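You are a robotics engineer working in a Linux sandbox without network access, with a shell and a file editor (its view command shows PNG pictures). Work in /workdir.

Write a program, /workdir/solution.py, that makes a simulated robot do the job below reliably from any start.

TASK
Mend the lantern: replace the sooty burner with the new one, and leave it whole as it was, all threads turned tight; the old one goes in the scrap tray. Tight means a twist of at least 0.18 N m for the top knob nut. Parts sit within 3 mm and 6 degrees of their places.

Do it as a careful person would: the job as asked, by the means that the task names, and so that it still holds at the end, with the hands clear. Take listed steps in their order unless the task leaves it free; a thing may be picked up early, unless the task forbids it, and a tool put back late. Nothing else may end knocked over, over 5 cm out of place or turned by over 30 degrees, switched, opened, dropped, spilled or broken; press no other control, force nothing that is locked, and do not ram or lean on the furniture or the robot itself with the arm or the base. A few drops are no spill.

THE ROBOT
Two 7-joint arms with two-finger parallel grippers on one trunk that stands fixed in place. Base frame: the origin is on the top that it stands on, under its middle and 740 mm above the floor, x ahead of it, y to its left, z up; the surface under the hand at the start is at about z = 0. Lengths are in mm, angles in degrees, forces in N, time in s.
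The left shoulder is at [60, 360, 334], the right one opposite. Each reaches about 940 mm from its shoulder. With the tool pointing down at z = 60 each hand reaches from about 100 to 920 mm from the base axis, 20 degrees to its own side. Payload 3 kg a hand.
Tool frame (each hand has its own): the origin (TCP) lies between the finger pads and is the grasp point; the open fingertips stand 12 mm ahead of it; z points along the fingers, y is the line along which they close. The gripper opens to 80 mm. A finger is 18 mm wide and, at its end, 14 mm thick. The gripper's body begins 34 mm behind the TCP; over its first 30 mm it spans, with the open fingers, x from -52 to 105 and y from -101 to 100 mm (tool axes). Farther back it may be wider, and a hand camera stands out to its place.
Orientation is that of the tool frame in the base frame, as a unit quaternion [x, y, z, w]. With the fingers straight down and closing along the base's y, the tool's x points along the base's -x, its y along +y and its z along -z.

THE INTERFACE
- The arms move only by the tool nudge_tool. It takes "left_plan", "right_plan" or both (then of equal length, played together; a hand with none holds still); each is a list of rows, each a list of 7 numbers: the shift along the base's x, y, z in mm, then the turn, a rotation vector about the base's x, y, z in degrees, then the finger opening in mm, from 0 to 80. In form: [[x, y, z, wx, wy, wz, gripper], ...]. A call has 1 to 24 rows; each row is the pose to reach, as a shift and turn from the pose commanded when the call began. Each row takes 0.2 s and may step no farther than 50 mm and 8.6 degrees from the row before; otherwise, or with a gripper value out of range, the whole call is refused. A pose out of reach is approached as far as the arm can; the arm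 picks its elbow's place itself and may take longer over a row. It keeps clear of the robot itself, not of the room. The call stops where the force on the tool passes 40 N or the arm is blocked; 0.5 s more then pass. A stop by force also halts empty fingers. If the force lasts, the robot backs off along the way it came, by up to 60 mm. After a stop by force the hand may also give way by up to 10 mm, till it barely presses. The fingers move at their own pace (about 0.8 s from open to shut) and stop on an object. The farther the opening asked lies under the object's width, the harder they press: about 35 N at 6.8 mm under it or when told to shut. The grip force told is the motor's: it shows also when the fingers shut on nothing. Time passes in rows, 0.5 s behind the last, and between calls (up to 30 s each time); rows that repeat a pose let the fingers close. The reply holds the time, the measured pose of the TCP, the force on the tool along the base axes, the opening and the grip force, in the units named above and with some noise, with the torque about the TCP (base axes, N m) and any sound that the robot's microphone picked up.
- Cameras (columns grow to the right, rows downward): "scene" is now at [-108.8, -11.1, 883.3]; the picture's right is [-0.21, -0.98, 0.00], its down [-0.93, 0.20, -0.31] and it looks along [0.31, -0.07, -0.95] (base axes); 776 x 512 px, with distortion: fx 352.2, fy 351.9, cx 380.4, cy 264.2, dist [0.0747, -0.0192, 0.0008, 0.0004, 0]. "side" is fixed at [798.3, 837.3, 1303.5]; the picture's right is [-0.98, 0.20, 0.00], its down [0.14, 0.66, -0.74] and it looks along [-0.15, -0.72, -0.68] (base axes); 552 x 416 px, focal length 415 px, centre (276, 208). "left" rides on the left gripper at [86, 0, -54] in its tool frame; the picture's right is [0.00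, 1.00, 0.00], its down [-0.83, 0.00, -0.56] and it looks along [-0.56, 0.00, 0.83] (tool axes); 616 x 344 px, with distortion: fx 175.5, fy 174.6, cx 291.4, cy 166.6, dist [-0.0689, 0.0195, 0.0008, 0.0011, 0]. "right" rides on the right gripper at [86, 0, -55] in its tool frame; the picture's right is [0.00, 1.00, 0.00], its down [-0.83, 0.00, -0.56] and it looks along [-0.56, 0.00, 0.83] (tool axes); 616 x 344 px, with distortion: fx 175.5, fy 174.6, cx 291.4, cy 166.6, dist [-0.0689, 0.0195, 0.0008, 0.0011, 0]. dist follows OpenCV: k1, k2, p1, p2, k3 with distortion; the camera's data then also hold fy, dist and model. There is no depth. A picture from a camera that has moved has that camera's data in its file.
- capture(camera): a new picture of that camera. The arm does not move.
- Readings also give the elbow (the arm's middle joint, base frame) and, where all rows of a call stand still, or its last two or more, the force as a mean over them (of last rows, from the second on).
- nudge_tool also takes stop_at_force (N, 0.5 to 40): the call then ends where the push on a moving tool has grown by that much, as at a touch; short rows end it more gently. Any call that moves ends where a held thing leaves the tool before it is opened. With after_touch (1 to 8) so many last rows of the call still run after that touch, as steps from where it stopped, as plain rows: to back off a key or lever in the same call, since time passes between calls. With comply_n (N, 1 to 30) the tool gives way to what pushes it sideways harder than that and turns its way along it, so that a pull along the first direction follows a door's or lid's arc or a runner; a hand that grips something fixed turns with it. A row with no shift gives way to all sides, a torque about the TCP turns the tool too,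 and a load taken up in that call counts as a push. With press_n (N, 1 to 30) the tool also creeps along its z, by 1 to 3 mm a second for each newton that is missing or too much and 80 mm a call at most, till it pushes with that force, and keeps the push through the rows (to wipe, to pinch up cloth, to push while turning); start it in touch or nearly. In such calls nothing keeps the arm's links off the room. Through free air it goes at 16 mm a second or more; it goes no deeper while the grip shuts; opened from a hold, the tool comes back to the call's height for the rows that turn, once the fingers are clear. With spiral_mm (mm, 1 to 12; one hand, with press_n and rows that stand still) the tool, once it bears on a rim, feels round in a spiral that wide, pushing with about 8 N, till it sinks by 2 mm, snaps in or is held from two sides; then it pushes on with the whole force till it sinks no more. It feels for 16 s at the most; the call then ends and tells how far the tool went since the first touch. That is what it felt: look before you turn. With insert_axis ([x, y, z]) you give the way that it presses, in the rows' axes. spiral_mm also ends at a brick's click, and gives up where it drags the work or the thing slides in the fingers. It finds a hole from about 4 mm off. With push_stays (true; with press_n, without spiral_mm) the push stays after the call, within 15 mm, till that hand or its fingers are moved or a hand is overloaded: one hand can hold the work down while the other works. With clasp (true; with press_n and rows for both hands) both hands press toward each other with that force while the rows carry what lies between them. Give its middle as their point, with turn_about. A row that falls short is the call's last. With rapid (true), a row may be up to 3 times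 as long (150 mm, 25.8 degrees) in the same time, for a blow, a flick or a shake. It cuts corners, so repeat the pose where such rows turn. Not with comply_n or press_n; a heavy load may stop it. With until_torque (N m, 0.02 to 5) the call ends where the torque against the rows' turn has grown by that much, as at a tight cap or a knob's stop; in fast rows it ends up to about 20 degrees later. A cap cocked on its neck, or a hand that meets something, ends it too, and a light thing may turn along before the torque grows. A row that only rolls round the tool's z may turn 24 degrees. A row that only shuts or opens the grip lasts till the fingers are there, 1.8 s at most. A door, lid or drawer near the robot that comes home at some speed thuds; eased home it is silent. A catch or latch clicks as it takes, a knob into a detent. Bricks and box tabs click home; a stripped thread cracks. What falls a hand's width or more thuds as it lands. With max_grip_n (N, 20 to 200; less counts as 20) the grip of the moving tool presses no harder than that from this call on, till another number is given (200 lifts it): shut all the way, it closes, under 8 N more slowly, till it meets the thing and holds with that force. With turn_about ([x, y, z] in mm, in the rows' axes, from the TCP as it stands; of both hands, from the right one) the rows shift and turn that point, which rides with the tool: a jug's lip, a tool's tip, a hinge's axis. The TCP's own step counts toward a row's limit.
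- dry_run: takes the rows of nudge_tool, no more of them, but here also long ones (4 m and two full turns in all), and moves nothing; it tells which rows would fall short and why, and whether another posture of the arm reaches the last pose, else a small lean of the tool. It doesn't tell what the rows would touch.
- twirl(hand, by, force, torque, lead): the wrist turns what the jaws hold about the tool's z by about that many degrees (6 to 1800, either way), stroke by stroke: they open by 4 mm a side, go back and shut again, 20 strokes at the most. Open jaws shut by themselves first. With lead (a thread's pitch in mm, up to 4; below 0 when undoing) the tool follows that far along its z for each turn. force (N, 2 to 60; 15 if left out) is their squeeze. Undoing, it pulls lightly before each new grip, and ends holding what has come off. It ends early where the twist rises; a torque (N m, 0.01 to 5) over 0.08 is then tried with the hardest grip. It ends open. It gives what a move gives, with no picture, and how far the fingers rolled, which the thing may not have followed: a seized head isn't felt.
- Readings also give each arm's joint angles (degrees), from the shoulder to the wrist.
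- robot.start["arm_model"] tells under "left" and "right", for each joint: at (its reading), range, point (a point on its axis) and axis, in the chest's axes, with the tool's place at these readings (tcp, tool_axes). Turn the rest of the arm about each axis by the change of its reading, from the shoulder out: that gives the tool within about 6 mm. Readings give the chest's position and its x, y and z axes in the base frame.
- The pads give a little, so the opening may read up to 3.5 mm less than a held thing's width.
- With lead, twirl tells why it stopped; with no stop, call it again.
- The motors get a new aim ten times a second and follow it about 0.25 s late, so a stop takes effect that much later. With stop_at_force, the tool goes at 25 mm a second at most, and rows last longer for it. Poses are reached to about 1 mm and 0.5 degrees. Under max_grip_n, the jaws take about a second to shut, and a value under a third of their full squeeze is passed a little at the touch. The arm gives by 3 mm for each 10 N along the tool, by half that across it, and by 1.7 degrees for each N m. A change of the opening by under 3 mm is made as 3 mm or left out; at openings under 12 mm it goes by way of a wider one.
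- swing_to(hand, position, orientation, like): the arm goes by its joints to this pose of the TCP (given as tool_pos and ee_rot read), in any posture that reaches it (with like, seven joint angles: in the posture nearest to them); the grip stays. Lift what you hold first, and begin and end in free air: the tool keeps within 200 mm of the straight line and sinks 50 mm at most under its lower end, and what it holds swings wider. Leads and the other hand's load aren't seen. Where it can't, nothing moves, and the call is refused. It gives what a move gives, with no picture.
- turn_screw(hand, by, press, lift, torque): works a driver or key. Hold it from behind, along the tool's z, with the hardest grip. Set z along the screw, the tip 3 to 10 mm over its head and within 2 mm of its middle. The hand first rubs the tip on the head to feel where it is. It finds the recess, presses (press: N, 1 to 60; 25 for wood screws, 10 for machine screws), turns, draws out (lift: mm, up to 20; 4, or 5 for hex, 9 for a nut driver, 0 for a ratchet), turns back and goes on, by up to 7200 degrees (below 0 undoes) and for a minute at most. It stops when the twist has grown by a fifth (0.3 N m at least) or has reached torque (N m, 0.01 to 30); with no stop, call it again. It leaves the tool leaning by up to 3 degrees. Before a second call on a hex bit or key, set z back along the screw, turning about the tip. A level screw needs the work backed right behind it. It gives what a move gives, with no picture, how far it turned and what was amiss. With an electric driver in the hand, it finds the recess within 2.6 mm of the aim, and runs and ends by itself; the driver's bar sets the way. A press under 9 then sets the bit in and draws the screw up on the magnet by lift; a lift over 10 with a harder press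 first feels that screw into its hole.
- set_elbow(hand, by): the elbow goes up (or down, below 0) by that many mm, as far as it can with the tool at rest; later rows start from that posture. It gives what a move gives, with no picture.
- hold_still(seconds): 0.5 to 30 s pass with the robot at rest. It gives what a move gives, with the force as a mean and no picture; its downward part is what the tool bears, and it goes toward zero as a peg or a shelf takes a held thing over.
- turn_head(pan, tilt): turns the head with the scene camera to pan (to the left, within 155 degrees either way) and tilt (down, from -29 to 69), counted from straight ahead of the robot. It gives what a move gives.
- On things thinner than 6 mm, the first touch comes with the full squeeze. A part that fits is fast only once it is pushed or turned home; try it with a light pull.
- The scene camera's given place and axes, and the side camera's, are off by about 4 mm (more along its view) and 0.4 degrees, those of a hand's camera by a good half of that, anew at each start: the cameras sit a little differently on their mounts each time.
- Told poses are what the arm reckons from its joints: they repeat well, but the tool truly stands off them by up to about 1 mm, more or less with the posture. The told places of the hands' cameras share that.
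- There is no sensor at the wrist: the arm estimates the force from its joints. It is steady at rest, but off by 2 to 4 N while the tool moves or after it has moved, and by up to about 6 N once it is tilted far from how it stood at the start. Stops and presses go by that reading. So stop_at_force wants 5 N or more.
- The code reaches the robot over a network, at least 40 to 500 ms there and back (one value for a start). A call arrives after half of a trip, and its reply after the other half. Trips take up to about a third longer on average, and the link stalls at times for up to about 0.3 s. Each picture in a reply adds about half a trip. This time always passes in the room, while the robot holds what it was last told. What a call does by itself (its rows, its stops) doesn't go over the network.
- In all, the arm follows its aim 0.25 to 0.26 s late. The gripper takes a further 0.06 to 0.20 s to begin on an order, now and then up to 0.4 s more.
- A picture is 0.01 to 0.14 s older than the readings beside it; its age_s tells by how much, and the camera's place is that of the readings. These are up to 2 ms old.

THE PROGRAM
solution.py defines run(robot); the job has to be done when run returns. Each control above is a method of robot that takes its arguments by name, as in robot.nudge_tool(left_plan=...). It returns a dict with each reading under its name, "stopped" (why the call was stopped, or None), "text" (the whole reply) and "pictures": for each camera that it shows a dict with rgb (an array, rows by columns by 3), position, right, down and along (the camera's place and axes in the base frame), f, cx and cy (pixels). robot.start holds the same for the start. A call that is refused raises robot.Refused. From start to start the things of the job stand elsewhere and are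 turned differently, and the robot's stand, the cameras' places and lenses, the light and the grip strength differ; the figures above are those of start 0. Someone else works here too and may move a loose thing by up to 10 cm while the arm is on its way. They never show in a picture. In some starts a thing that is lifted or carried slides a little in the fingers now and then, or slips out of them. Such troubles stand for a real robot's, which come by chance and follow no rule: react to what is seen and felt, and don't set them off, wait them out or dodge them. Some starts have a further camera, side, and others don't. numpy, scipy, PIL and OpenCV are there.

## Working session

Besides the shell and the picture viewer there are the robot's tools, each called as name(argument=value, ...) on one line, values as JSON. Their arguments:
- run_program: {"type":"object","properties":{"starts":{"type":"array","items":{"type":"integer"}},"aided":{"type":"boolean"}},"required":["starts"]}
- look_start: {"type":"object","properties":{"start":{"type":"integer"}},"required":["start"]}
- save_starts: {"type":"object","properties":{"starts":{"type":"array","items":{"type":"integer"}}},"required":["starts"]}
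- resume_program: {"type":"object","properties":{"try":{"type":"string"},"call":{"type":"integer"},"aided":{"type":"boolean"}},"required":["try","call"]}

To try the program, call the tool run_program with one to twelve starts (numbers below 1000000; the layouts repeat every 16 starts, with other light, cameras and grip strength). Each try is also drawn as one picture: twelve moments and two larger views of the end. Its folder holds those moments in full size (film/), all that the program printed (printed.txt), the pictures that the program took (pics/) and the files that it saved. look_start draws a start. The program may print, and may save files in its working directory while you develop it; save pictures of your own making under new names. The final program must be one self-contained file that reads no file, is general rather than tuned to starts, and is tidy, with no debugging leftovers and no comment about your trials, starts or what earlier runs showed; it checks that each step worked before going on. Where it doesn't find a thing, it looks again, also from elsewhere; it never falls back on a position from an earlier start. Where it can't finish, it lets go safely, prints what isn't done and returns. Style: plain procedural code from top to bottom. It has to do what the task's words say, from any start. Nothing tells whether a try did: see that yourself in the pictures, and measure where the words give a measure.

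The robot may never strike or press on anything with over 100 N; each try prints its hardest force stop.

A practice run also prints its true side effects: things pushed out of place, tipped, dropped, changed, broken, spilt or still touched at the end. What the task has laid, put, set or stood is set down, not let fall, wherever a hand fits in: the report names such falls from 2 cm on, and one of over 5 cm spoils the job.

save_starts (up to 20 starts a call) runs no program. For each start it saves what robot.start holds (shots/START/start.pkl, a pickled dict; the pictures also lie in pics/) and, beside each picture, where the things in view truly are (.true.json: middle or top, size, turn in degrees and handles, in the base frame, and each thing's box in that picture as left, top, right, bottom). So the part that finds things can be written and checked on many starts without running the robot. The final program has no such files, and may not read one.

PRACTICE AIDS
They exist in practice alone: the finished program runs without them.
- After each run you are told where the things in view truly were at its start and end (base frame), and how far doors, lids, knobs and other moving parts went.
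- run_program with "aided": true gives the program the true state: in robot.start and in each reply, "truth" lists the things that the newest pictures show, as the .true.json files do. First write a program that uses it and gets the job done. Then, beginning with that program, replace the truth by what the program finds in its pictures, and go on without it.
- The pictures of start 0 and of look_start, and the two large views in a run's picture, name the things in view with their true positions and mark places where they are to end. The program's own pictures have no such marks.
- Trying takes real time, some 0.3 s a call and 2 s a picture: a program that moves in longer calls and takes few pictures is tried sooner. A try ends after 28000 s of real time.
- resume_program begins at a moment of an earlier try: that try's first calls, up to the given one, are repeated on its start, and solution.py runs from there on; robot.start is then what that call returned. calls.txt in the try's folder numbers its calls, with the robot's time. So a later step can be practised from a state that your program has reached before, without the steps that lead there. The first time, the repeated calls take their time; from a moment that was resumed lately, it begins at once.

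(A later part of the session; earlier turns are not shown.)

run_program(starts=[99,100,101,102,103,104,105,107,108,110,112,114], aided=true)

```text
start 99: the program ran to its end; ended at 704 s after 392 calls; force stops 0; side effects: none; picture: runs/034_start99/film.png
truly, at the start (base frame, mm): hire lantern tank middle [105.0, -157.0, 99.0], turned -67.0 degrees; burner middle [219.0, -375.0, 21.0], turned 61.0 degrees; gauze mantle middle [105.0, -156.0, 117.0], turned -67.0 degrees; lantern globe middle [105.0, -156.0, 110.0], turned -67.0 degrees; heat shield middle [105.0, -156.0, 153.0], turned -67.0 degrees; slotted chimney middle [105.0, -156.0, 160.0], turned -67.0 degrees; lantern shade middle [105.0, -156.0, 175.0], turned -67.0 degrees; top knob nut middle [105.0, -156.0, 200.0], turned -67.0 degrees; sooty burner middle [105.0, -156.0, 87.0], turned -67.0 degrees; scrap tray top [244.0, 222.0, 4.0], turned -79.0 degrees; lantern leaflet middle [459.0, -136.0, 133.0], turned -86.0 degrees; teal t-shirt middle [621.0, -516.0, 37.0], its own corners (two of the hem, then the upper outer ends) [[542.0, -520.0, 6.0], [614.0, -512.0, 6.0], [670.0, -614.0, 6.0], [566.0, -439.0, 6.0]], the middle of its top edge [705.0, -538.0, 10.0], 21% lying open; washing basket middle [618.0, -525.0, 40.0], turned -90.0 degrees
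truly, at the end (base frame, mm): hire lantern tank middle [105.0, -158.0, 99.0], turned -72.0 degrees; burner middle [106.0, -157.0, 87.0], turned 104.0 degrees; gauze mantle middle [105.0, -157.0, 117.0], turned -73.0 degrees; lantern globe middle [106.0, -157.0, 110.0], turned -73.0 degrees; heat shield middle [105.0, -157.0, 153.0], turned -59.0 degrees; slotted chimney middle [105.0, -157.0, 160.0], turned -70.0 degrees; lantern shade middle [105.0, -158.0, 175.0], turned -70.0 degrees; top knob nut middle [105.0, -157.0, 200.0], turned 50.0 degrees; sooty burner middle [259.0, 206.0, 16.0], turned -150.0 degrees; scrap tray top [244.0, 222.0, 4.0], turned -79.0 degrees; lantern leaflet middle [459.0, -136.0, 133.0], turned -86.0 degrees; spare part stand middle [212.0, -427.0, 11.0], turned -73.0 degrees
cpu 39 The lantern is mended. twist 0.36

start 100: the program ran to its end; ended at 966 s after 503 calls; force stops 0; side effects: none; picture: runs/034_start100/film.png
truly, at the start (base frame, mm): hire lantern tank middle [83.0, -134.0, 99.0], turned -77.0 degrees; burner middle [247.0, -391.0, 21.0], turned 113.0 degrees; gauze mantle middle [83.0, -133.0, 117.0], turned -77.0 degrees; lantern globe middle [83.0, -133.0, 110.0], turned -77.0 degrees; heat shield middle [83.0, -133.0, 153.0], turned -77.0 degrees; lantern shade middle [83.0, -133.0, 175.0], turned -77.0 degrees; top knob nut middle [83.0, -133.0, 200.0], turned -77.0 degrees; sooty burner middle [83.0, -133.0, 87.0], turned -77.0 degrees; scrap tray top [230.0, 352.0, 4.0], turned -126.0 degrees; lantern leaflet middle [345.0, -25.0, 133.0], turned -86.0 degrees; teal t-shirt middle [621.0, -416.0, 37.0], its own corners (two of the hem, then the upper outer ends) [[542.0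, -420.0, 6.0], [614.0, -412.0, 6.0], [670.0, -514.0, 6.0], [566.0, -339.0, 6.0]], the middle of its top edge [705.0, -438.0, 10.0], 21% lying open; washing basket middle [618.0, -425.0, 40.0], turned -90.0 degrees
truly, at the end (base frame, mm): hire lantern tank middle [81.0, -135.0, 99.0], turned -73.0 degrees; gauze mantle middle [81.0, -135.0, 117.0], turned -62.0 degrees; lantern globe middle [81.0, -135.0, 110.0], turned -70.0 degrees; heat shield middle [81.0, -134.0, 153.0], turned -85.0 degrees; lantern shade middle [81.0, -134.0, 175.0], turned 33.0 degrees; top knob nut middle [81.0, -134.0, 200.0], turned 26.0 degrees; sooty burner middle [238.0, 352.0, 16.0], turned -61.0 degrees; scrap tray top [230.0, 352.0, 4.0], turned -126.0 degrees; lantern leaflet middle [345.0, -25.0, 133.0], turned -86.0 degrees; spare part stand middle [238.0, -350.0, 11.0], turned -76.0 degrees
cpu 61 Blocked('the left') | Blocked('the left') | Blocked('the left') | Blocked('the right') | The lantern is mended. twist 0.32

start 101: the program ran to its end; ended at 928 s after 461 calls; force stops 0; side effects: none; picture: runs/034_start101/film.png
truly, at the start (base frame, mm): hire lantern tank middle [81.0, -149.0, 99.0], turned -59.0 degrees; burner middle [245.0, -383.0, 21.0], turned -30.0 degrees; gauze mantle middle [80.0, -148.0, 117.0], turned -59.0 degrees; lantern globe middle [80.0, -148.0, 110.0], turned -59.0 degrees; heat shield middle [80.0, -148.0, 153.0], turned -59.0 degrees; lantern shade middle [80.0, -148.0, 175.0], turned -59.0 degrees; top knob nut middle [80.0, -148.0, 200.0], turned -59.0 degrees; sooty burner middle [80.0, -148.0, 87.0], turned -59.0 degrees; scrap tray top [209.0, 228.0, 4.0], turned -110.0 degrees; lantern leaflet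 middle [370.0, -116.0, 133.0], turned -77.0 degrees; spare part stand middle [240.0, -420.0, 11.0], turned -86.0 degrees; teal t-shirt middle [621.0, -516.0, 37.0], its own corners (two of the hem, then the upper outer ends) [[542.0, -520.0, 6.0], [614.0, -512.0, 6.0], [670.0, -614.0, 6.0], [566.0, -439.0, 6.0]], the middle of its top edge [705.0, -538.0, 10.0], 21% lying open
truly, at the end (base frame, mm): hire lantern tank middle [81.0, -153.0, 99.0], turned -96.0 degrees; burner middle [82.0, -152.0, 87.0], turned 2.0 degrees; gauze mantle middle [82.0, -153.0, 117.0], turned -108.0 degrees; lantern globe middle [82.0, -154.0, 110.0], turned -96.0 degrees; heat shield middle [82.0, -152.0, 153.0], turned -137.0 degrees; lantern shade middle [82.0, -153.0, 175.0], turned -82.0 degrees; top knob nut middle [81.0, -153.0, 200.0], turned -39.0 degrees; sooty burner middle [223.0, 239.0, 16.0], turned -63.0 degrees; scrap tray top [209.0, 228.0, 4.0], turned -110.0 degrees; lantern leaflet middle [370.0, -116.0, 133.0], turned -77.0 degrees; spare part stand middle [240.0, -420.0, 11.0], turned -86.0 degrees
cpu 40 Dropped('shield') | The lantern is mended. twist 0.28

start 102: the program ran to its end; ended at 1069 s after 603 calls; force stops 1, the hardest at 52 N; side effects: none; picture: runs/034_start102/film.png
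truly, at the start (base frame, mm): hire lantern tank middle [82.0, -199.0, 99.0], turned -91.0 degrees; burner middle [248.0, -355.0, 21.0], turned 147.0 degrees; lantern shade middle [82.0, -198.0, 175.0], turned -91.0 degrees; top knob nut middle [82.0, -198.0, 200.0], turned -91.0 degrees; scrap tray top [257.0, 272.0, 4.0], turned -104.0 degrees; lantern leaflet middle [409.0, -74.0, 133.0], turned -99.0 degrees; teal t-shirt middle [621.0, -466.0, 37.0], its own corners (two of the hem, then the upper outer ends) [[542.0, -470.0, 6.0], [614.0, -462.0, 6.0], [670.0, -564.0, 6.0], [566.0, -389.0, 6.0]], the middle of its top edge [705.0, -488.0, 10.0], 21% lying open; washing basket middle [618.0, -475.0, 40.0], turned -90.0 degrees
truly, at the end (base frame, mm): hire lantern tank middle [84.0, -203.0, 99.0], turned -88.0 degrees; lantern shade middle [84.0, -201.0, 175.0], turned -92.0 degrees; top knob nut middle [84.0, -202.0, 200.0], turned -6.0 degrees; sooty burner middle [265.0, 271.0, 16.0], turned -121.0 degrees; scrap tray top [257.0, 272.0, 4.0], turned -104.0 degrees; spare part stand middle [213.0, -399.0, 11.0], turned -85.0 degrees; lantern leaflet middle [409.0, -74.0, 133.0], turned -99.0 degrees
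cpu 36 Missed('burner') | Missed('globe') | The lantern is mended. twist 0.33

start 103: the program ran to its end; ended at 762 s after 410 calls; force stops 0; side effects: none; picture: runs/034_start103/film.png
truly, at the start (base frame, mm): hire lantern tank middle [204.0, 44.0, 99.0], turned -130.0 degrees; burner middle [175.0, -282.0, 12.0], turned 107.0 degrees; gauze mantle middle [205.0, 44.0, 117.0], turned -130.0 degrees; lantern globe middle [205.0, 44.0, 110.0], turned -130.0 degrees; lantern shade middle [205.0, 44.0, 175.0], turned -130.0 degrees; top knob nut middle [205.0, 44.0, 200.0], turned -130.0 degrees; scrap tray top [240.0, 319.0, 4.0], turned -90.0 degrees; lantern leaflet middle [454.0, 15.0, 133.0], turned -79.0 degrees
truly, at the end (base frame, mm): hire lantern tank middle [207.0, 49.0, 99.0], turned -156.0 degrees; gauze mantle middle [209.0, 49.0, 117.0], turned -154.0 degrees; lantern globe middle [208.0, 47.0, 110.0], turned -157.0 degrees; heat shield middle [208.0, 48.0, 153.0], turned 42.0 degrees; slotted chimney middle [208.0, 48.0, 160.0], turned 97.0 degrees; lantern shade middle [208.0, 48.0, 175.0], turned -163.0 degrees; top knob nut middle [208.0, 49.0, 200.0], turned -79.0 degrees; sooty burner middle [250.0, 319.0, 16.0], turned -77.0 degrees; scrap tray top [240.0, 319.0, 4.0], turned -90.0 degrees; lantern leaflet middle [454.0, 15.0, 133.0], turned -79.0 degrees; scrap tray middle [240.0, 319.0, 15.0], turned -90.0 degrees
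cpu 38 The lantern is mended. twist 0.34

start 104: the program ran to its end; ended at 717 s after 394 calls; force stops 0; side effects: none; picture: runs/034_start104/film.png
truly, at the start (base frame, mm): hire lantern tank middle [21.0, -146.0, 99.0], turned -104.0 degrees; burner middle [238.0, -306.0, 21.0], turned -25.0 degrees; lantern globe middle [22.0, -145.0, 110.0], turned -104.0 degrees; lantern shade middle [22.0, -145.0, 175.0], turned -104.0 degrees; top knob nut middle [22.0, -145.0, 200.0], turned -104.0 degrees; sooty burner middle [22.0, -145.0, 87.0], turned -104.0 degrees; scrap tray top [244.0, 356.0, 4.0], turned -110.0 degrees; lantern leaflet middle [424.0, -21.0, 133.0], turned -97.0 degrees; spare part stand middle [241.0, -347.0, 11.0], turned -99.0 degrees; teal t-shirt middle [621.0, -416.0, 37.0], its own corners (two of the hem, then the upper outer ends) [[542.0, -420.0, 6.0], [614.0, -412.0, 6.0], [670.0, -514.0, 6.0], [566.0, -339.0, 6.0]], the middle of its top edge [705.0, -438.0, 10.0], 21% lying open; washing basket middle [618.0, -425.0, 40.0], turned -90.0 degrees
truly, at the end (base frame, mm): hire lantern tank middle [22.0, -144.0, 99.0], turned -103.0 degrees; burner middle [22.0, -143.0, 87.0], turned -101.0 degrees; lantern globe middle [23.0, -143.0, 110.0], turned -105.0 degrees; lantern shade middle [22.0, -144.0, 175.0], turned -98.0 degrees; top knob nut middle [22.0, -143.0, 200.0], turned -58.0 degrees; sooty burner middle [252.0, 357.0, 16.0], turned -97.0 degrees; scrap tray top [244.0, 356.0, 4.0], turned -110.0 degrees; spare part stand middle [241.0, -347.0, 11.0], turned -99.0 degrees
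cpu 34 Missed('shade') | The lantern is mended. twist 0.29

start 105: the program ran to its end; ended at 715 s after 391 calls; force stops 0; side effects: none; picture: runs/034_start105/film.png
truly, at the start (base frame, mm): hire lantern tank middle [159.0, -174.0, 99.0], turned -103.0 degrees; burner middle [260.0, -442.0, 21.0], turned 173.0 degrees; lantern globe middle [159.0, -173.0, 110.0], turned -103.0 degrees; lantern shade middle [159.0, -173.0, 175.0], turned -103.0 degrees; top knob nut middle [159.0, -173.0, 200.0], turned -103.0 degrees; sooty burner middle [159.0, -173.0, 87.0], turned -103.0 degrees; scrap tray top [242.0, 215.0, 4.0], turned -87.0 degrees; lantern leaflet middle [454.0, -37.0, 133.0], turned -80.0 degrees; teal t-shirt middle [621.0, -516.0, 37.0], its own corners (two of the hem, then the upper outer ends) [[542.0, -520.0, 6.0], [614.0, -512.0, 6.0], [670.0, -614.0, 6.0], [566.0, -439.0, 6.0]], the middle of its top edge [705.0, -538.0, 10.0], 21% lying open
truly, at the end (base frame, mm): hire lantern tank middle [160.0, -173.0, 99.0], turned -106.0 degrees; lantern globe middle [160.0, -170.0, 110.0], turned -105.0 degrees; lantern shade middle [159.0, -172.0, 175.0], turned -107.0 degrees; top knob nut middle [160.0, -172.0, 200.0], turned -3.0 degrees; sooty burner middle [249.0, 211.0, 16.0], turned -135.0 degrees; scrap tray top [242.0, 215.0, 4.0], turned -87.0 degrees; lantern leaflet middle [454.0, -37.0, 133.0], turned -80.0 degrees; spare part stand middle [214.0, -411.0, 11.0], turned -92.0 degrees
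cpu 31 The lantern is mended. twist 0.36

start 107: the program ran to its end; ended at 640 s after 374 calls; force stops 0; side effects: none; picture: runs/034_start107/film.png
truly, at the start (base frame, mm): hire lantern tank middle [137.0, -22.0, 99.0], turned -114.0 degrees; lantern shade middle [137.0, -21.0, 175.0], turned -114.0 degrees; top knob nut middle [137.0, -21.0, 200.0], turned -114.0 degrees; scrap tray top [223.0, 245.0, 4.0], turned -106.0 degrees; lantern leaflet middle [457.0, -44.0, 133.0], turned -101.0 degrees; teal t-shirt middle [621.0, -516.0, 37.0], its own corners (two of the hem, then the upper outer ends) [[542.0, -520.0, 6.0], [614.0, -512.0, 6.0], [670.0, -614.0, 6.0], [566.0, -439.0, 6.0]], the middle of its top edge [705.0, -538.0, 10.0], 21% lying open; washing basket middle [618.0, -525.0, 40.0], turned -90.0 degrees
truly, at the end (base frame, mm): hire lantern tank middle [136.0, -20.0, 99.0], turned -116.0 degrees; lantern shade middle [136.0, -20.0, 175.0], turned -174.0 degrees; top knob nut middle [136.0, -20.0, 200.0], turned -95.0 degrees; sooty burner middle [237.0, 231.0, 16.0], turned 154.0 degrees; scrap tray top [223.0, 245.0, 4.0], turned -106.0 degrees; lantern leaflet middle [457.0, -44.0, 133.0], turned -101.0 degrees; scrap tray middle [223.0, 245.0, 15.0], turned -106.0 degrees
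cpu 32 The lantern is mended. twist 0.26

start 108: the program ran to its end; ended at 836 s after 422 calls; force stops 0; side effects: none; picture: runs/034_start108/film.png
truly, at the start (base frame, mm): hire lantern tank middle [139.0, -105.0, 99.0], turned -160.0 degrees; burner middle [261.0, -476.0, 21.0], turned -50.0 degrees; gauze mantle middle [140.0, -105.0, 117.0], turned -160.0 degrees; lantern globe middle [140.0, -105.0, 110.0], turned -160.0 degrees; heat shield middle [140.0, -105.0, 153.0], turned -160.0 degrees; lantern shade middle [140.0, -105.0, 175.0], turned -160.0 degrees; top knob nut middle [140.0, -105.0, 200.0], turned -160.0 degrees; sooty burner middle [140.0, -105.0, 87.0], turned -160.0 degrees; scrap tray top [233.0, 216.0, 4.0], turned -87.0 degrees; lantern leaflet middle [418.0, -105.0, 133.0], turned -97.0 degrees
truly, at the end (base frame, mm): hire lantern tank middle [140.0, -106.0, 99.0], turned -160.0 degrees; gauze mantle middle [141.0, -105.0, 117.0], turned -152.0 degrees; lantern globe middle [141.0, -105.0, 110.0], turned -153.0 degrees; heat shield middle [142.0, -105.0, 153.0], turned -163.0 degrees; lantern shade middle [141.0, -105.0, 175.0], turned -157.0 degrees; top knob nut middle [141.0, -105.0, 200.0], turned -85.0 degrees; sooty burner middle [238.0, 218.0, 16.0], turned 169.0 degrees; scrap tray top [233.0, 216.0, 4.0], turned -87.0 degrees; lantern leaflet middle [418.0, -105.0, 133.0], turned -97.0 degrees
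cpu 35 Missed('lantern') | Missed('shade') | The lantern is mended. twist 0.35

start 110: the program ran to its end; ended at 766 s after 419 calls; force stops 0; side effects: none; picture: runs/034_start110/film.png
truly, at the start (base frame, mm): hire lantern tank middle [108.0, -140.0, 99.0], turned -83.0 degrees; burner middle [229.0, -538.0, 12.0], turned -37.0 degrees; gauze mantle middle [108.0, -140.0, 117.0], turned -83.0 degrees; lantern shade middle [108.0, -140.0, 175.0], turned -83.0 degrees; top knob nut middle [108.0, -140.0, 200.0], turned -83.0 degrees; scrap tray top [161.0, 189.0, 4.0], turned -71.0 degrees; lantern leaflet middle [390.0, -90.0, 133.0], turned -99.0 degrees; teal t-shirt middle [571.0, -566.0, 37.0], its own corners (two of the hem, then the upper outer ends) [[492.0, -570.0, 6.0], [564.0, -562.0, 6.0], [620.0, -664.0, 6.0], [516.0, -489.0, 6.0]], the middle of its top edge [655.0, -588.0, 10.0], 21% lying open; washing basket middle [568.0, -575.0, 40.0], turned -90.0 degrees; spare part stand middle [189.0, -435.0, 11.0], turned -89.0 degrees
truly, at the end (base frame, mm): hire lantern tank middle [109.0, -142.0, 99.0], turned -84.0 degrees; burner middle [109.0, -142.0, 87.0], turned -2.0 degrees; gauze mantle middle [109.0, -141.0, 117.0], turned -85.0 degrees; lantern shade middle [109.0, -141.0, 175.0], turned -87.0 degrees; top knob nut middle [109.0, -141.0, 200.0], turned -89.0 degrees; sooty burner middle [167.0, 190.0, 16.0], turned -131.0 degrees; scrap tray top [161.0, 189.0, 4.0], turned -71.0 degrees; lantern leaflet middle [390.0, -90.0, 133.0], turned -99.0 degrees; spare part stand middle [189.0, -435.0, 11.0], turned -89.0 degrees
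cpu 48 Missed('shield') | Missed('shield') | The lantern is mended. twist 0.25

start 112: the program ran to its end; ended at 961 s after 559 calls; force stops 0; side effects: none; picture: runs/034_start112/film.png
truly, at the start (base frame, mm): hire lantern tank middle [92.0, -191.0, 99.0], turned -157.0 degrees; burner middle [127.0, -545.0, 18.0], turned -15.0 degrees; gauze mantle middle [93.0, -190.0, 117.0], turned -157.0 degrees; lantern globe middle [93.0, -190.0, 110.0], turned -157.0 degrees; heat shield middle [93.0, -190.0, 153.0], turned -157.0 degrees; lantern shade middle [93.0, -190.0, 175.0], turned -157.0 degrees; top knob nut middle [93.0, -190.0, 200.0], turned -157.0 degrees; sooty burner middle [93.0, -190.0, 87.0], turned -157.0 degrees; scrap tray top [184.0, 220.0, 4.0], turned -54.0 degrees; lantern leaflet middle [328.0, -175.0, 133.0], turned -98.0 degrees; spare part stand middle [171.0, -493.0, 11.0], turned -103.0 degrees; teal t-shirt middle [571.0, -566.0, 37.0], its own corners (two of the hem, then the upper outer ends) [[492.0, -570.0, 6.0], [564.0, -562.0, 6.0], [620.0, -664.0, 6.0], [516.0, -489.0, 6.0]], the middle of its top edge [655.0, -588.0, 10.0], 21% lying open; washing basket middle [568.0, -575.0, 40.0], turned -90.0 degrees
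truly, at the end (base frame, mm): hire lantern tank middle [91.0, -191.0, 99.0], turned -166.0 degrees; gauze mantle middle [92.0, -190.0, 117.0], turned -114.0 degrees; lantern globe middle [93.0, -191.0, 110.0], turned -85.0 degrees; heat shield middle [93.0, -191.0, 153.0], turned -162.0 degrees; lantern shade middle [93.0, -191.0, 175.0], turned -156.0 degrees; top knob nut middle [92.0, -191.0, 200.0], turned -83.0 degrees; sooty burner middle [189.0, 222.0, 16.0], turned 101.0 degrees; scrap tray top [184.0, 220.0, 4.0], turned -54.0 degrees; lantern leaflet middle [328.0, -175.0, 133.0], turned -98.0 degrees; spare part stand middle [172.0, -488.0, 11.0], turned -104.0 degrees
cpu 45 The lantern is mended. twist 0.33

start 114: the program ran to its end; ended at 908 s after 508 calls; force stops 0; side effects: none; picture: runs/034_start114/film.png
truly, at the start (base frame, mm): hire lantern tank middle [127.0, -193.0, 99.0], turned -62.0 degrees; burner middle [193.0, -412.0, 18.0], turned -150.0 degrees; lantern globe middle [126.0, -192.0, 110.0], turned -62.0 degrees; lantern shade middle [126.0, -192.0, 175.0], turned -62.0 degrees; top knob nut middle [126.0, -192.0, 200.0], turned -62.0 degrees; sooty burner middle [126.0, -192.0, 87.0], turned -62.0 degrees; scrap tray top [250.0, 214.0, 4.0], turned -114.0 degrees; lantern leaflet middle [425.0, -141.0, 133.0], turned -87.0 degrees; spare part stand middle [208.0, -480.0, 11.0], turned -110.0 degrees; teal t-shirt middle [621.0, -516.0, 37.0], its own corners (two of the hem, then the upper outer ends) [[542.0, -520.0, 6.0], [614.0, -512.0, 6.0], [670.0, -614.0, 6.0], [566.0, -439.0, 6.0]], the middle of its top edge [705.0, -538.0, 10.0], 21% lying open; washing basket middle [618.0, -525.0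, 40.0], turned -90.0 degrees
truly, at the end (base frame, mm): hire lantern tank middle [127.0, -195.0, 99.0], turned -71.0 degrees; burner middle [128.0, -194.0, 87.0], turned -40.0 degrees; lantern shade middle [128.0, -194.0, 175.0], turned -51.0 degrees; top knob nut middle [127.0, -194.0, 200.0], turned 49.0 degrees; sooty burner middle [252.0, 207.0, 16.0], turned -141.0 degrees; scrap tray top [250.0, 214.0, 4.0], turned -114.0 degrees; lantern leaflet middle [425.0, -141.0, 133.0], turned -87.0 degrees; spare part stand middle [207.0, -480.0, 11.0], turned -110.0 degrees
cpu 45 Missed('chimney') | Missed('chimney') | The lantern is mended. twist 0.34
```

```bash
cd /workdir; for s in 101 103 114; do echo "== $s"; grep -E "^twist|^> (unscrew|screw_on)" runs/034_start$s/log.txt | awk '/^>/{printf "\n%s: ",$2; next}{printf "%s/%d ",$2,$4}'; echo; done; echo; grep -n -B12 -A12 -m1 "passed 40\|force on the tool\|40 N" runs/034_start102/log.txt | cut -c1-250
```

```text
== 101

unscrew: 0.10/-59 -0.01/-59 0.04/-59 -0.02/-59 0.02/-59 0.01/-59 -0.05/-59 -0.08/-59 -0.06/-59 0.00/-58 0.11/-58 0.01/-58 -0.05/-58 
screw_on: 0.05/-58 -0.07/-58 -0.05/-59 0.04/-61 -0.09/-67 -0.01/-70 0.13/-71 -0.01/-74 0.09/-78 0.07/-84 -0.11/-90 0.05/-92 -0.10/-92 -0.01/-92 0.06/-92 0.09/-92 0.03/-92 0.30/-92 0.24/-92 0.30/-96 
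== 103

unscrew: 0.02/-128 0.03/-127 -0.08/-125 0.06/-117 0.13/-118 -0.01/-118 -0.05/-119 0.00/-118 -0.01/-118 -0.01/-118 -0.08/-118 0.07/-118 0.05/-117 
screw_on: -0.07/-116 -0.04/-116 0.03/-116 -0.05/-116 -0.06/-117 0.04/-116 -0.08/-117 -0.05/-122 0.06/-132 0.02/-133 -0.02/-135 0.02/-134 0.05/-134 0.04/-134 0.00/-134 0.05/-135 0.05/-137 0.38/-141 0.21/-146 0.43/-156 
== 114

unscrew: 0.01/-62 -0.08/-62 -0.02/-62 0.07/-62 0.02/-62 0.04/-62 0.01/-62 0.06/-62 0.01/-62 0.04/-62 0.02/-62 0.09/-62 0.02/-62 -0.01/-62 0.03/-62 0.04/-62 0.02/-62 -0.03/-62 0.03/-62 0.03/-62 0.05/-62 -0.02/-62 0.07/-62 0.02/-62 0.00/-62 
screw_on: 0.03/-62 0.00/-62 0.05/-62 0.06/-62 0.01/-62 0.01/-62 0.01/-62 -0.03/-62 -0.01/-62 -0.02/-62 -0.02/-62 0.00/-62 0.03/-62 -0.07/-62 -0.03/-62 0.01/-62 -0.03/-62 0.01/-62 -0.03/-62 0.03/-62 -0.01/-62 0.04/-62 -0.08/-62 -0.02/-62 0.06/-62 0.04/-62 0.06/-62 0.17/-63 0.29/-63 0.25/-65 0.49/-71 

311-  #260 t475 nudge l n1 [259.2 272.3 129.7] h160 t38 g20.9 F[-3  2 -1] Tz-0.17 q[ -3  -9  26 162   6  64  -2]  
312-  #261 t477 nudge l n4 [259.8 272.3  52.8] h160 t38 g20.9 F[-2  4 -1] Tz-0.02 q[ -4  10  24 161  -4  48   5]  
313-  #262 t480 nudge l n16 [259.9 271.9  37.3] h160 t38 g20.7 F[-2  2  1] Tz-0.24 q[ -3  14  23 160  -7  46   7]  ['touch']
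314-  #263 t482 nudge l n1 [259.9 271.9  37.3] h160 t38 g43.9 F[-2  2  1] Tz-0.23 q[ -3  14  23 160  -7  46   7]  
315-      TRUTH sooty burner [263. 271.  21.] -> [265. 271.  16.] tilt 0 yaw -121.0
316-  #264 t483 nudge l n3 [259.8 272.1  92.5] h160 t38 g43.9 F[-2  1  1] Tz-0.25 q[ -4   0  26 162   2  56   1]  
317-    SIGHT left sooty burner reach 18  ok 0.81 [265.2 270.6   4. ] [0. 0.] err [ 0.2 -0.4  0. ] T 0
318-> take burner
319-  #267 t489 nudge l n20 [160.7 -57.8  83.8] h-135 t61 g43.9 F[-2  1  2] Tz0.03 q[ 17  24  41 147  89  44  16]  
320-      TRUTH lantern globe [ 199. -140.   35.] -> [ 176. -120.   35.] tilt 0 yaw -59.0
321-    SIGHT left burner reach 18  ok 0.77 [160.3 -60.5   0. ] [0. 0.] err [ 1.3 -0.5  0. ] T 0
322-  #269 t491 nudge l n1 [162.2 -58.7  83.6] h-135 t61 g43.9 F[-2  1  1] Tz-0.06 q[ 17  24  41 147  89  44  16]  
323:  #270 t492 nudge l n1 [163.2 -59.6  74.7] h-135 t61 g43.9 F[-2  1  1] Tz-0.10 q[ 17  26  40 146  89  43  15]  ['stopped in row 1 (left hand): the force on the tool passed its limit at 52 N (the readings are from after the ']
324-  #271 t494 nudge l n10 [163.4 -59.6  74.5] h-135 t61 g43.9 F[0 2 4] Tz0.03 q[ 17  26  40 146  89  43  15]  ['touch']
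325-  #272 t495 nudge l n10 [163.6 -59.7  74.2] h-135 t61 g43.9 F[0 3 2] Tz-0.06 q[ 17  26  40 146  89  43  15]  ['touch']
326-  #273 t496 nudge l n1 [162.2 -59.2  82.9] h-135 t61 g43.9 F[0 1 0] Tz-0.17 q[ 17  24  41 147  88  44  16]  
327-SETBACK Missed('burner')
328-> take burner
329-  #275 t500 nudge l n11 [161.3 -57.6  82.6] h-130 t61 g43.9 F[-1  2  1] Tz0.13 q[ 16  24  42 148  95  43  13]  
330-    SIGHT left burner reach 18  ok 0.78 [159.9 -60.6   0. ] [0. 0.] err [ 0.9 -0.6  0. ] T 0
331-  #277 t501 nudge l n1 [161.  -57.4  82.9] h-130 t61 g43.9 F[-2  2  1] Tz0.11 q[ 16  24  42 149  96  43  13]  
332-  #278 t502 nudge l n1 [161.1 -57.8  56. ] h-130 t61 g43.9 F[ 0  2 -1] Tz0.08 q[ 17  30  40 146  96  41   9]  
333-  #279 t504 nudge l n6 [161.1 -57.7  28. ] h-130 t61 g43.9 F[-2  2 -1] Tz0.21 q[ 19  36  38 144  96  39   5]  
334-  #280 t507 nudge l n1 [161.1 -57.6  28.1] h-130 t61 g20.5 F[-2  2 -1] Tz0.21 q[ 19  36  38 144  97  39   5]  
335-  #281 t508 nudge l n3 [160.5 -57.5  67.8] h-130 t61 g20.5 F[-2  0  0] Tz0.05 q[ 17  27  41 147  96  42  11]  
```

```bash
cd /workdir; for s in 100 104 108 110 114; do echo "== $s"; grep -n -B7 "^SETBACK" runs/034_start$s/log.txt | cut -c1-190 | head -42; done
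```

```text
== 100
132-    SIGHT left lantern reach 18  ok 0.77 [  79.3 -133.6    0. ] [0. 0.] err [ 0.7 -1.6  0. ] T 0
133-  #98 t206 nudge l n1 [  79.7 -134.1  247.8] h150 t30 g63.0 F[ 1 -1  0] Tz-0.05 q[  3  50  87 121 -24  73  76]  
134-  #99 t207 nudge l n1 [  79.5 -133.7  220.3] h150 t30 g63.0 F[ 0 -1  1] Tz0.00 q[  5  50  84 122 -25  70  75]  
135-  #100 t209 nudge l n6 [  79.5 -134.3  192.4] h150 t30 g63.0 F[ 0 -2  0] Tz0.04 q[  7  52  80 123 -28  68  75]  
136-  #101 t211 nudge l n1 [  79.6 -134.3  192.4] h150 t30 g38.5 F[ 0 -2  0] Tz0.08 q[  7  52  80 123 -28  68  75]  
137-  #102 t212 nudge l n4 [  79.5 -133.4  247.6] h150 t30 g38.5 F[ 0 -1 -3] Tz-0.17 q[  3  50  87 121 -24  73  76]  
138-> park shade
139:SETBACK Blocked('the left arm found no clear way')
140-> park shade
141:SETBACK Blocked('the left arm found no clear way')
142-> park shade
143:SETBACK Blocked('the left arm found no clear way')
--
307-  #259 dry: right hand would fall short: row 4 (row 4: the arm would meet the robot's body; short by 58.0 mm and 0.0 degrees; no clear posture reaches the last pose from here; it does wi
308-  #260 dry: right hand would fall short: row 4 (row 4: the arm would meet the robot's body; short by 57.0 mm and 0.0 degrees; no clear posture reaches the last pose from here; it does wi
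309-  #261 dry: right hand would fall short: row 3, 4 (row 3: the arm would meet the robot's body; short by 3.0 mm and 0.0 degrees; no clear posture reaches the last pose from here; it does 
310-  #262 dry: right hand would fall short: row 4 (row 4: the arm would meet the robot's body; short by 56.0 mm and 0.0 degrees; no clear posture reaches the last pose from here; it does wi
311-  #263 dry: right hand would fall short: row 4 (row 4: the arm would meet the robot's body; short by 58.0 mm and 0.0 degrees; no clear posture reaches the last pose from here; it does wi
312-  #264 dry: right hand would fall short: row 4 (row 4: the arm would meet the robot's body; short by 57.0 mm and 0.0 degrees; no clear posture reaches the last pose from here; it does wi
313-  #265 dry: right hand would fall short: row 3, 4 (row 3: the arm would meet the robot's body; short by 3.0 mm and 0.0 degrees; no clear posture reaches the last pose from here; it does 
314:SETBACK Blocked('the right arm found no clear way')
== 104
318-  #285 t507 nudge l n4 [  20.3 -144.3  245.2] h170 t30 g72.6 F[1 1 0] Tz0.07 q[ 37   6  50 128  29  59  59]  
319-> take shade
320-  #287 t512 nudge l n19 [399.6 319.2  88. ] h-150 t30 g64.5 F[0 1 0] Tz0.23 q[ -2   9   3 148  19  51  16]  
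321-      TRUTH lantern shade [400. 319.  15.] -> [414. 315.  15.] tilt 0 yaw -53.0
322-      TRUTH lantern shade [414. 315.  15.] -> [453. 301.  15.] tilt 0 yaw -50.0
323-    SIGHT left shade reach 18  NO 0.07 true [453. 301.   0.] T 0
324-    SIGHT left shade reach 140  ok 0.83 [451.4 302.1   0. ] [0. 0.] err [-1.6  1.1  0. ] T 0
325:SETBACK Missed('shade')
== 108
39-  #29 t75 swing r n0 [ 748.2 -197.4  716.8] h-115 t-27 g43.9 F[ 1  1 -2] Tz-0.06 q[-39  24  74  65 -34  61 -48]  
40-  #30 t78 swing r n0 [ 520.  -547.5 1071.8] h174 t-93 g43.9 F[ 1  1 -1] Tz-0.32 q[-110   13  107   48   -3   42  -19]  
41-> unscrew 18
42-  #31 t82 swing l n0 [ 445.2 -119.7  739.4] h117 t-46 g79.9 F[ 1 -1  1] Tz-0.22 q[ 10 -11  37  89   0  50 -23]  
43-  #32 t85 swing l n0 [141.2 -93.4 330.1] h72 t0 g79.9 F[ 0 -2  0] Tz-0.05 q[ 95 -15 -15 135  -5  60 -25]  
44-  #34 t87 nudge l n2 [141.5 -92.7 244.7] h72 t0 g50.2 F[ 0 -2  0] Tz0.06 q[ 94  -8 -14 142  -3  46 -26]  
45-    SIGHT left lantern reach 18  ok 0.75 [ 139.1 -105.3    0. ] [0. 0.] err [-0.9 -0.7  0. ] T 0
46:SETBACK Missed('lantern')
--
343-  #309 t615 nudge r n11 [ 80.7 141.3  87.5] h-150 t30 g62.4 F[ 0  1 -1] Tz-0.13 q[ 67  26  14 122  21  54  35]  
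344-    SIGHT right shade reach 18  ok 0.91 [ 80.4 141.4   0. ] [0. 0.] err [0.4 0.4 0. ] T 0
345-  #311 t617 nudge r n1 [ 80.8 141.   87.7] h-150 t30 g62.4 F[ 0  1 -1] Tz-0.11 q[ 67  26  14 122  21  54  35]  
346-  #312 t618 nudge r n1 [ 80.9 141.2  60.7] h-150 t30 g62.4 F[0 1 0] Tz-0.11 q[ 67  30  14 122  21  51  34]  
347-  #313 t619 nudge r n6 [ 81.  141.3  59.6] h-150 t30 g62.4 F[-1  0  0] Tz-0.04 q[ 67  30  14 122  21  51  34]  ["right hand out of reach, approached as far as the arm can: row 1 (row 1: 
348-  #314 t620 nudge r n6 [ 81.  141.3  59.7] h-150 t30 g62.4 F[-1  0  0] Tz-0.05 q[ 67  30  14 122  21  51  34]  ["right hand out of reach, approached as far as the arm can: row 1 (row 1: 
349-  #315 t622 nudge r n2 [ 80.7 141.8  87. ] h-150 t30 g62.4 F[-2  2 -1] Tz-0.07 q[ 67  26  14 122  21  54  35]  
350:SETBACK Missed('shade')
== 110
298-  #266 t480 swing r n0 [ 37.8 121.9 329.9] h-65 t30 g46.0 F[1 1 1] Tz-0.04 q[ 33  17  70 107 -21  98  -6]  
299-  #267 t482 swing r n0 [ 38.5 121.6 330.3] h-60 t30 g46.0 F[-1  0  1] Tz-0.09 q[ 26  56  97 104 -48 117  14]  
300-  #269 t484 nudge r n7 [ 37.1 122.3  74.6] h-60 t30 g46.0 F[1 0 1] Tz0.08 q[ 33  70  74 113 -66  96  19]  
301-      TRUTH heat shield [ 37. 123.   9.] -> [ 45. 116.   9.] tilt 0 yaw -38.0
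302-      TRUTH heat shield [ 45. 116.   9.] -> [88. 76.  9.] tilt 0 yaw -37.0
303-    SIGHT right shield reach 18  NO 0.06 true [88.  76.   0.5] T 0
304-    SIGHT right shield reach 140  ok 0.82 [79.5 83.6  0. ] [0. 0.] err [-8.5  7.6 -0.5] T 0
305:SETBACK Missed('shield')
--
307-  #271 t487 nudge r n7 [ 37.4 121.8 330.2] h-60 t30 g46.0 F[0 1 0] Tz-0.08 q[ 26  55  97 104 -48 116  14]  
308-      TRUTH heat shield [88. 76.  9.] -> [104.  61.   9.] tilt 0 yaw -37.0
309-  #272 t490 swing r n0 [ 22.1  59.3 270.1] h-92 t44 g46.0 F[0 0 2] Tz0.05 q[ 33  23  67 114 -12 101  23]  
310-  #273 t492 swing r n0 [ 79.7  83.7 330.4] h-145 t30 g46.0 F[0 0 2] Tz0.15 q[ 39  -6  39 123  23  86  35]  
311-  #275 t503 nudge r n7 [79.7 83.5 75.4] h-145 t30 g46.0 F[0 0 1] Tz0.08 q[ 45  26  35 133   9  48  38] {'stop_at_force': 12} 
312-    SIGHT right shield reach 18  NO 0.08 true [104.   61.    0.5] T 0
313-    SIGHT right shield reach 140  ok 0.59 [104.4  60.2   0. ] [0. 0.] err [ 0.4 -0.8 -0.5] T 0
314:SETBACK Missed('shield')
== 114
385-  #338 t610 swing l n0 [326.4 -73.1 297.6] h-160 t39 g72.5 F[-1 -2  3] Tz-0.21 q[100  12 -57 116  41  86  50]  
386-  #339 t612 swing l n0 [443.9  90.5 339.2] h-148 t47 g72.5 F[-1  0  2] Tz-0.06 q[ 99  19 -86 116  48 103  32]  
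387-  #340 t614 swing l n0 [400.5 259.9 330.2] h-150 t30 g72.5 F[-1  0  3] Tz0.01 q[ 110   48 -118  133   43  108    2]  
388-  #342 t617 nudge l n7 [401.1 259.7  74.9] h-150 t30 g72.5 F[ 0 -1  2] Tz-0.09 q[ 87  49 -74 142  66  79  -9]  
389-      TRUTH slotted chimney [402. 261.  12.] -> [373. 192.  12.] tilt 0 yaw -33.0
390-    SIGHT left chimney reach 18  NO 0.05 true [373.  192.    0.5] T 0
391-    SIGHT left chimney reach 140  ok 0.81 [376.4 201.3   0. ] [0. 0.] err [ 3.4  9.3 -0.5] T 0
392:SETBACK Missed('chimney')
393-> take chimney
394-  #344 t621 nudge l n7 [400.4 260.2 329.9] h-150 t30 g72.5 F[0 0 3] Tz-0.06 q[ 111   47 -118  134   43  107    2]  
395-      TRUTH slotted chimney [373. 192.  12.] -> [368. 180.  12.] tilt 0 yaw -33.0
396-  #345 t622 swing l n0 [376.2 201.3 330.3] h-145 t30 g72.5 F[-1  0  2] Tz-0.16 q[ 132   39 -127  138   43   99   21]  
397-  #347 t625 nudge l n7 [376.5 202.   74.7] h-146 t30 g72.5 F[-1  0  3] Tz-0.04 q[ 88  28 -66 147  60  62   6]  
398-    SIGHT left chimney reach 18  ok 0.81 [367.7 179.8   0. ] [0. 0.] err [-0.3 -0.2 -0.5] T 0
399:SETBACK Missed('chimney')
```

```bash
cd /workdir; for s in 99 100 101 102 103 104 105 107 108 110 112 114; do echo "== $s"; grep -m8 "SIGHT" runs/034_start$s/log.txt | head -6 | awk '{$1="";print}' | cut -c1-110; done | sed 's/reach//; s/  */ /g'; grep -c "stop_at_force': 12" runs/034_*/log.txt | tr '\n' ' '; grep -h "stop_at_force': 12.*touch" runs/03[34]_*/log.txt | cut -c1-200
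```

```text
== 99
 scene leaflet 300 ok 0.89 [ 453. -124.6 0. ] [-86.3 0. ] err [-6. 11.4 0. ] T 0
 scene lantern 400 ok 0.83 [ 99.5 -146.9 0. ] [0. 0.] err [-5.1 9.2 0. ] T 0
 scene tray 400 ok 0.86 [234. 233.1 0. ] [101.2 0. ] err [-10. 11.1 0. ] T None
 right leaflet 18 ok 0.64 [ 458.1 -137. 0. ] [-85.6 0. ] err [-0.9 -1. 0. ] T 0
 right stand 300 ok 0.83 [ 209.9 -427.1 0. ] [16.8 0. ] err [-2.1 -0.1 0. ] T 0
 right burner 300 ok 0.68 [ 216.2 -374.8 0. ] [0. 0.] err [-2.8 0.2 -9. ] T 0
== 100
 scene leaflet 300 ok 0.87 [350.1 -23.8 0. ] [-86.3 0. ] err [5.1 1.2 0. ] T 0
 scene lantern 400 ok 0.82 [ 86.4 -132.6 0. ] [0. 0.] err [3.6 0.5 0. ] T 0
 scene tray 400 ok 0.86 [235.2 353.4 0. ] [54.8 0. ] err [5.2 1.4 0. ] T None
 right leaflet 18 ok 0.66 [346.8 -26.6 0. ] [-85.8 0. ] true None T None
 right stand 300 ok 0.80 [ 239.1 -351.8 0. ] [13.6 0. ] err [ 1.1 -1.8 0. ] T 0
 right burner 300 ok 0.75 [ 247.5 -391.3 9. ] [0. 0.] err [ 0.5 -0.3 0. ] T 0
== 101
 scene leaflet 300 ok 0.90 [ 369.6 -117.8 0. ] [-77.1 0. ] err [-0.4 -1.8 0. ] T 0
 scene lantern 400 ok 0.84 [ 80. -148.8 0. ] [0. 0.] err [-0.5 -0.7 0. ] T 0
 scene tray 400 ok 0.84 [209.5 229. 0. ] [69. 0.] err [0.5 1. 0. ] T None
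 right leaflet 18 ok 0.68 [ 372.5 -115.3 0. ] [-76.5 0. ] err [2.5 0.7 0. ] T 0
 right stand 300 ok 0.81 [ 243. -418.2 0. ] [4.2 0. ] err [3. 1.8 0. ] T 0
 right burner 300 ok 0.74 [ 248.5 -381.8 9. ] [0. 0.] err [3.5 1.2 0. ] T 0
== 102
 scene leaflet 300 ok 0.81 [404.4 -82.4 0. ] [-99.6 0. ] err [-4.6 -8.4 0. ] T 0
 scene lantern 400 ok 0.78 [ 76.1 -204.3 0. ] [0. 0.] err [-5.9 -6.3 0. ] T 0
 scene tray 400 ok 0.82 [252.9 265.6 0. ] [75.1 0. ] err [-4.1 -6.4 0. ] T None
 right leaflet 18 ok 0.65 [408.4 -71.7 0. ] [-99. 0.] err [-0.6 2.3 0. ] T 0
 right stand 300 ok 0.83 [ 214.4 -399.4 0. ] [6. 0.] err [ 1.4 -0.4 0. ] T 0
 right burner 300 ok 0.75 [ 248.7 -356.2 9. ] [0. 0.] err [ 0.7 -1.2 0. ] T 0
== 103
 scene leaflet 300 ok 0.86 [450.6 14.4 0. ] [-79.3 0. ] err [-3.4 -0.6 0. ] T 0
 scene lantern 400 ok 0.77 [202.2 44.7 0. ] [0. 0.] err [-2.4 -0.1 0. ] T 0
 scene tray 400 ok 0.74 [235.8 312.5 0. ] [91.4 0. ] err [-4.2 -6.5 0. ] T None
 right leaflet 18 ok 0.67 [455.2 13.9 0. ] [-78.9 0. ] true None T None
 right stand 300 ok 0.96 [ 244.8 -304.7 0. ] [62.5 0. ] err [-0.2 -1.7 0. ] T 0
 right burner 300 ok 0.70 [ 175. -282.5 0. ] [0. 0.] err [ 0. -0.5 0. ] T 0
== 104
 scene leaflet 300 ok 0.82 [428.6 -21.4 0. ] [-96.5 0. ] err [ 4.6 -0.4 0. ] T 0
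 scene lantern 400 ok 0.84 [ 24.5 -146.1 0. ] [0. 0.] err [ 3.3 -1.1 0. ] T 0
 scene tray 400 ok 0.86 [245.6 357.6 0. ] [70.2 0. ] err [1.6 1.6 0. ] T None
 right leaflet 18 ok 0.60 [426. -17.5 0. ] [-96.8 0. ] true None T None
 right stand 300 ok 0.77 [ 241. -346.3 0. ] [80.6 0. ] err [0. 0.7 0. ] T 0
 right burner 300 ok 0.78 [ 238.7 -305.1 9. ] [0. 0.] err [0.7 0.9 0. ] T 0
== 105
 scene leaflet 300 ok 0.90 [456. -40.3 0. ] [-80.5 0. ] err [ 2. -3.3 0. ] T 0
 scene lantern 400 ok 0.75 [ 159.1 -173.5 0. ] [0. 0.] err [-0.1 -0.5 0. ] T 0
 scene tray 400 ok 0.87 [244.5 214.4 0. ] [93.2 0. ] err [ 2.5 -0.6 0. ] T None
 right leaflet 18 ok 0.66 [455.1 -36.4 0. ] [-79. 0.] true None T None
 right stand 300 ok 0.75 [ 215.5 -410.7 0. ] [-1.4 0. ] err [1.5 0.3 0. ] T 0
 right burner 300 ok 0.64 [ 261. -441.1 9. ] [0. 0.] err [1. 0.9 0. ] T 0
== 107
 scene leaflet 300 ok 0.80 [452.5 -47.9 0. ] [-100.7 0. ] err [-4.5 -3.9 0. ] T 0
 scene lantern 400 ok 0.79 [133.7 -25.6 0. ] [0. 0.] err [-3.8 -4.5 0. ] T 0
 scene tray 400 ok 0.79 [216.5 242. 0. ] [75.1 0. ] err [-6.5 -3. 0. ] T None
 right leaflet 18 ok 0.65 [458.4 -40.6 0. ] [-100.7 0. ] true None T None
 right stand 300 ok 0.81 [ 214.3 -436.7 0. ] [37. 0.] err [0.3 0.3 0. ] T 0
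 right burner 300 ok 0.78 [ 177.2 -415.8 9. ] [0. 0.] err [1.2 1.2 0. ] T 0
== 108
 scene leaflet 300 ok 0.87 [ 416.9 -107.3 0. ] [-96.7 0. ] err [-1.1 -2.3 0. ] T 0
 scene lantern 400 ok 0.81 [ 137.3 -106.2 0. ] [0. 0.] err [-2.6 -1.6 0. ] T 0
 scene tray 400 ok 0.86 [226.4 212.4 0. ] [93.8 0. ] err [-6.6 -3.6 0. ] T None
 right leaflet 18 ok 0.57 [420.9 -94.2 0. ] [-97.9 0. ] err [ 2.9 10.8 0. ] T 0
 right stand 300 ok 0.73 [ 219.1 -448.9 0. ] [-5.6 0. ] err [1.1 0.1 0. ] T 0
 right burner 300 ok 0.68 [ 261.7 -476. 9. ] [0. 0.] err [ 0.7 -0. 0. ] T 0
== 110
 scene leaflet 300 ok 0.84 [396.1 -85.6 0. ] [-99.5 0. ] err [6.1 4.4 0. ] T 0
 scene lantern 400 ok 0.84 [ 112.7 -136.6 0. ] [0. 0.] err [4.8 2.4 0. ] T 0
 scene tray 400 ok 0.87 [164.1 194.4 0. ] [109.2 0. ] err [3.1 5.4 0. ] T None
 right leaflet 18 ok 0.61 [390.2 -85.7 0. ] [-99.1 0. ] err [0.2 4.3 0. ] T 0
 right stand 300 ok 0.95 [ 188.1 -434.4 0. ] [1.4 0. ] err [-0.9 0.6 0. ] T 0
 right burner 300 ok 0.65 [ 228.3 -537.7 0. ] [0. 0.] err [-0.7 0.3 0. ] T 0
== 112
 scene leaflet 300 ok 0.84 [ 332.1 -182.8 0. ] [-97.2 0. ] err [ 4.1 -7.8 0. ] T 0
 scene lantern 400 ok 0.82 [ 96.9 -196.5 0. ] [0. 0.] err [ 4. -5.9 0. ] T 0
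 scene tray 400 ok 0.83 [188. 214.4 0. ] [126. 0.] err [ 4. -5.6 0. ] T None
 right leaflet 18 ok 0.78 [ 328. -175.1 0. ] [-97.2 0. ] err [ 0. -0.1 0. ] T 0
 right stand 300 ok 0.88 [ 171.9 -493.5 0. ] [78.2 0. ] err [ 0.9 -0.5 0. ] T 0
 right burner 300 ok 0.59 [ 127.8 -546.5 9. ] [0. 0.] err [ 0.8 -1.5 3. ] T 23
== 114
 scene leaflet 300 ok 0.88 [ 434.6 -135.5 0. ] [-87.5 0. ] err [9.6 5.5 0. ] T 0
 scene lantern 400 ok 0.79 [ 131.8 -186.8 0. ] [0. 0.] err [5.3 5.3 0. ] T 0
 scene tray 400 ok 0.82 [256.5 223.5 0. ] [64.8 0. ] err [6.5 9.5 0. ] T None
 right leaflet 18 ok 0.69 [ 421.8 -143. 0. ] [-86.5 0. ] err [-3.2 -2. 0. ] T 0
 right stand 300 ok 0.88 [ 205.3 -482. 0. ] [71.2 0. ] err [-2.7 -2. 0. ] T 0
 right burner 300 ok 0.72 [ 190.7 -412.3 6.4] [67.6 18. ] err [-2.3 -0.3 0.4] T 27
runs/034_start100/log.txt:8 runs/034_start101/log.txt:0 runs/034_start102/log.txt:0 runs/034_start103/log.txt:0 runs/034_start104/log.txt:0 runs/034_start105/log.txt:0 runs/034_start107/log.txt:0 runs/034_start108/log.txt:0 runs/034_start110/log.txt:1 runs/034_start112/log.txt:1 runs/034_start114/log.txt:2 runs/034_start99/log.txt:0 
```

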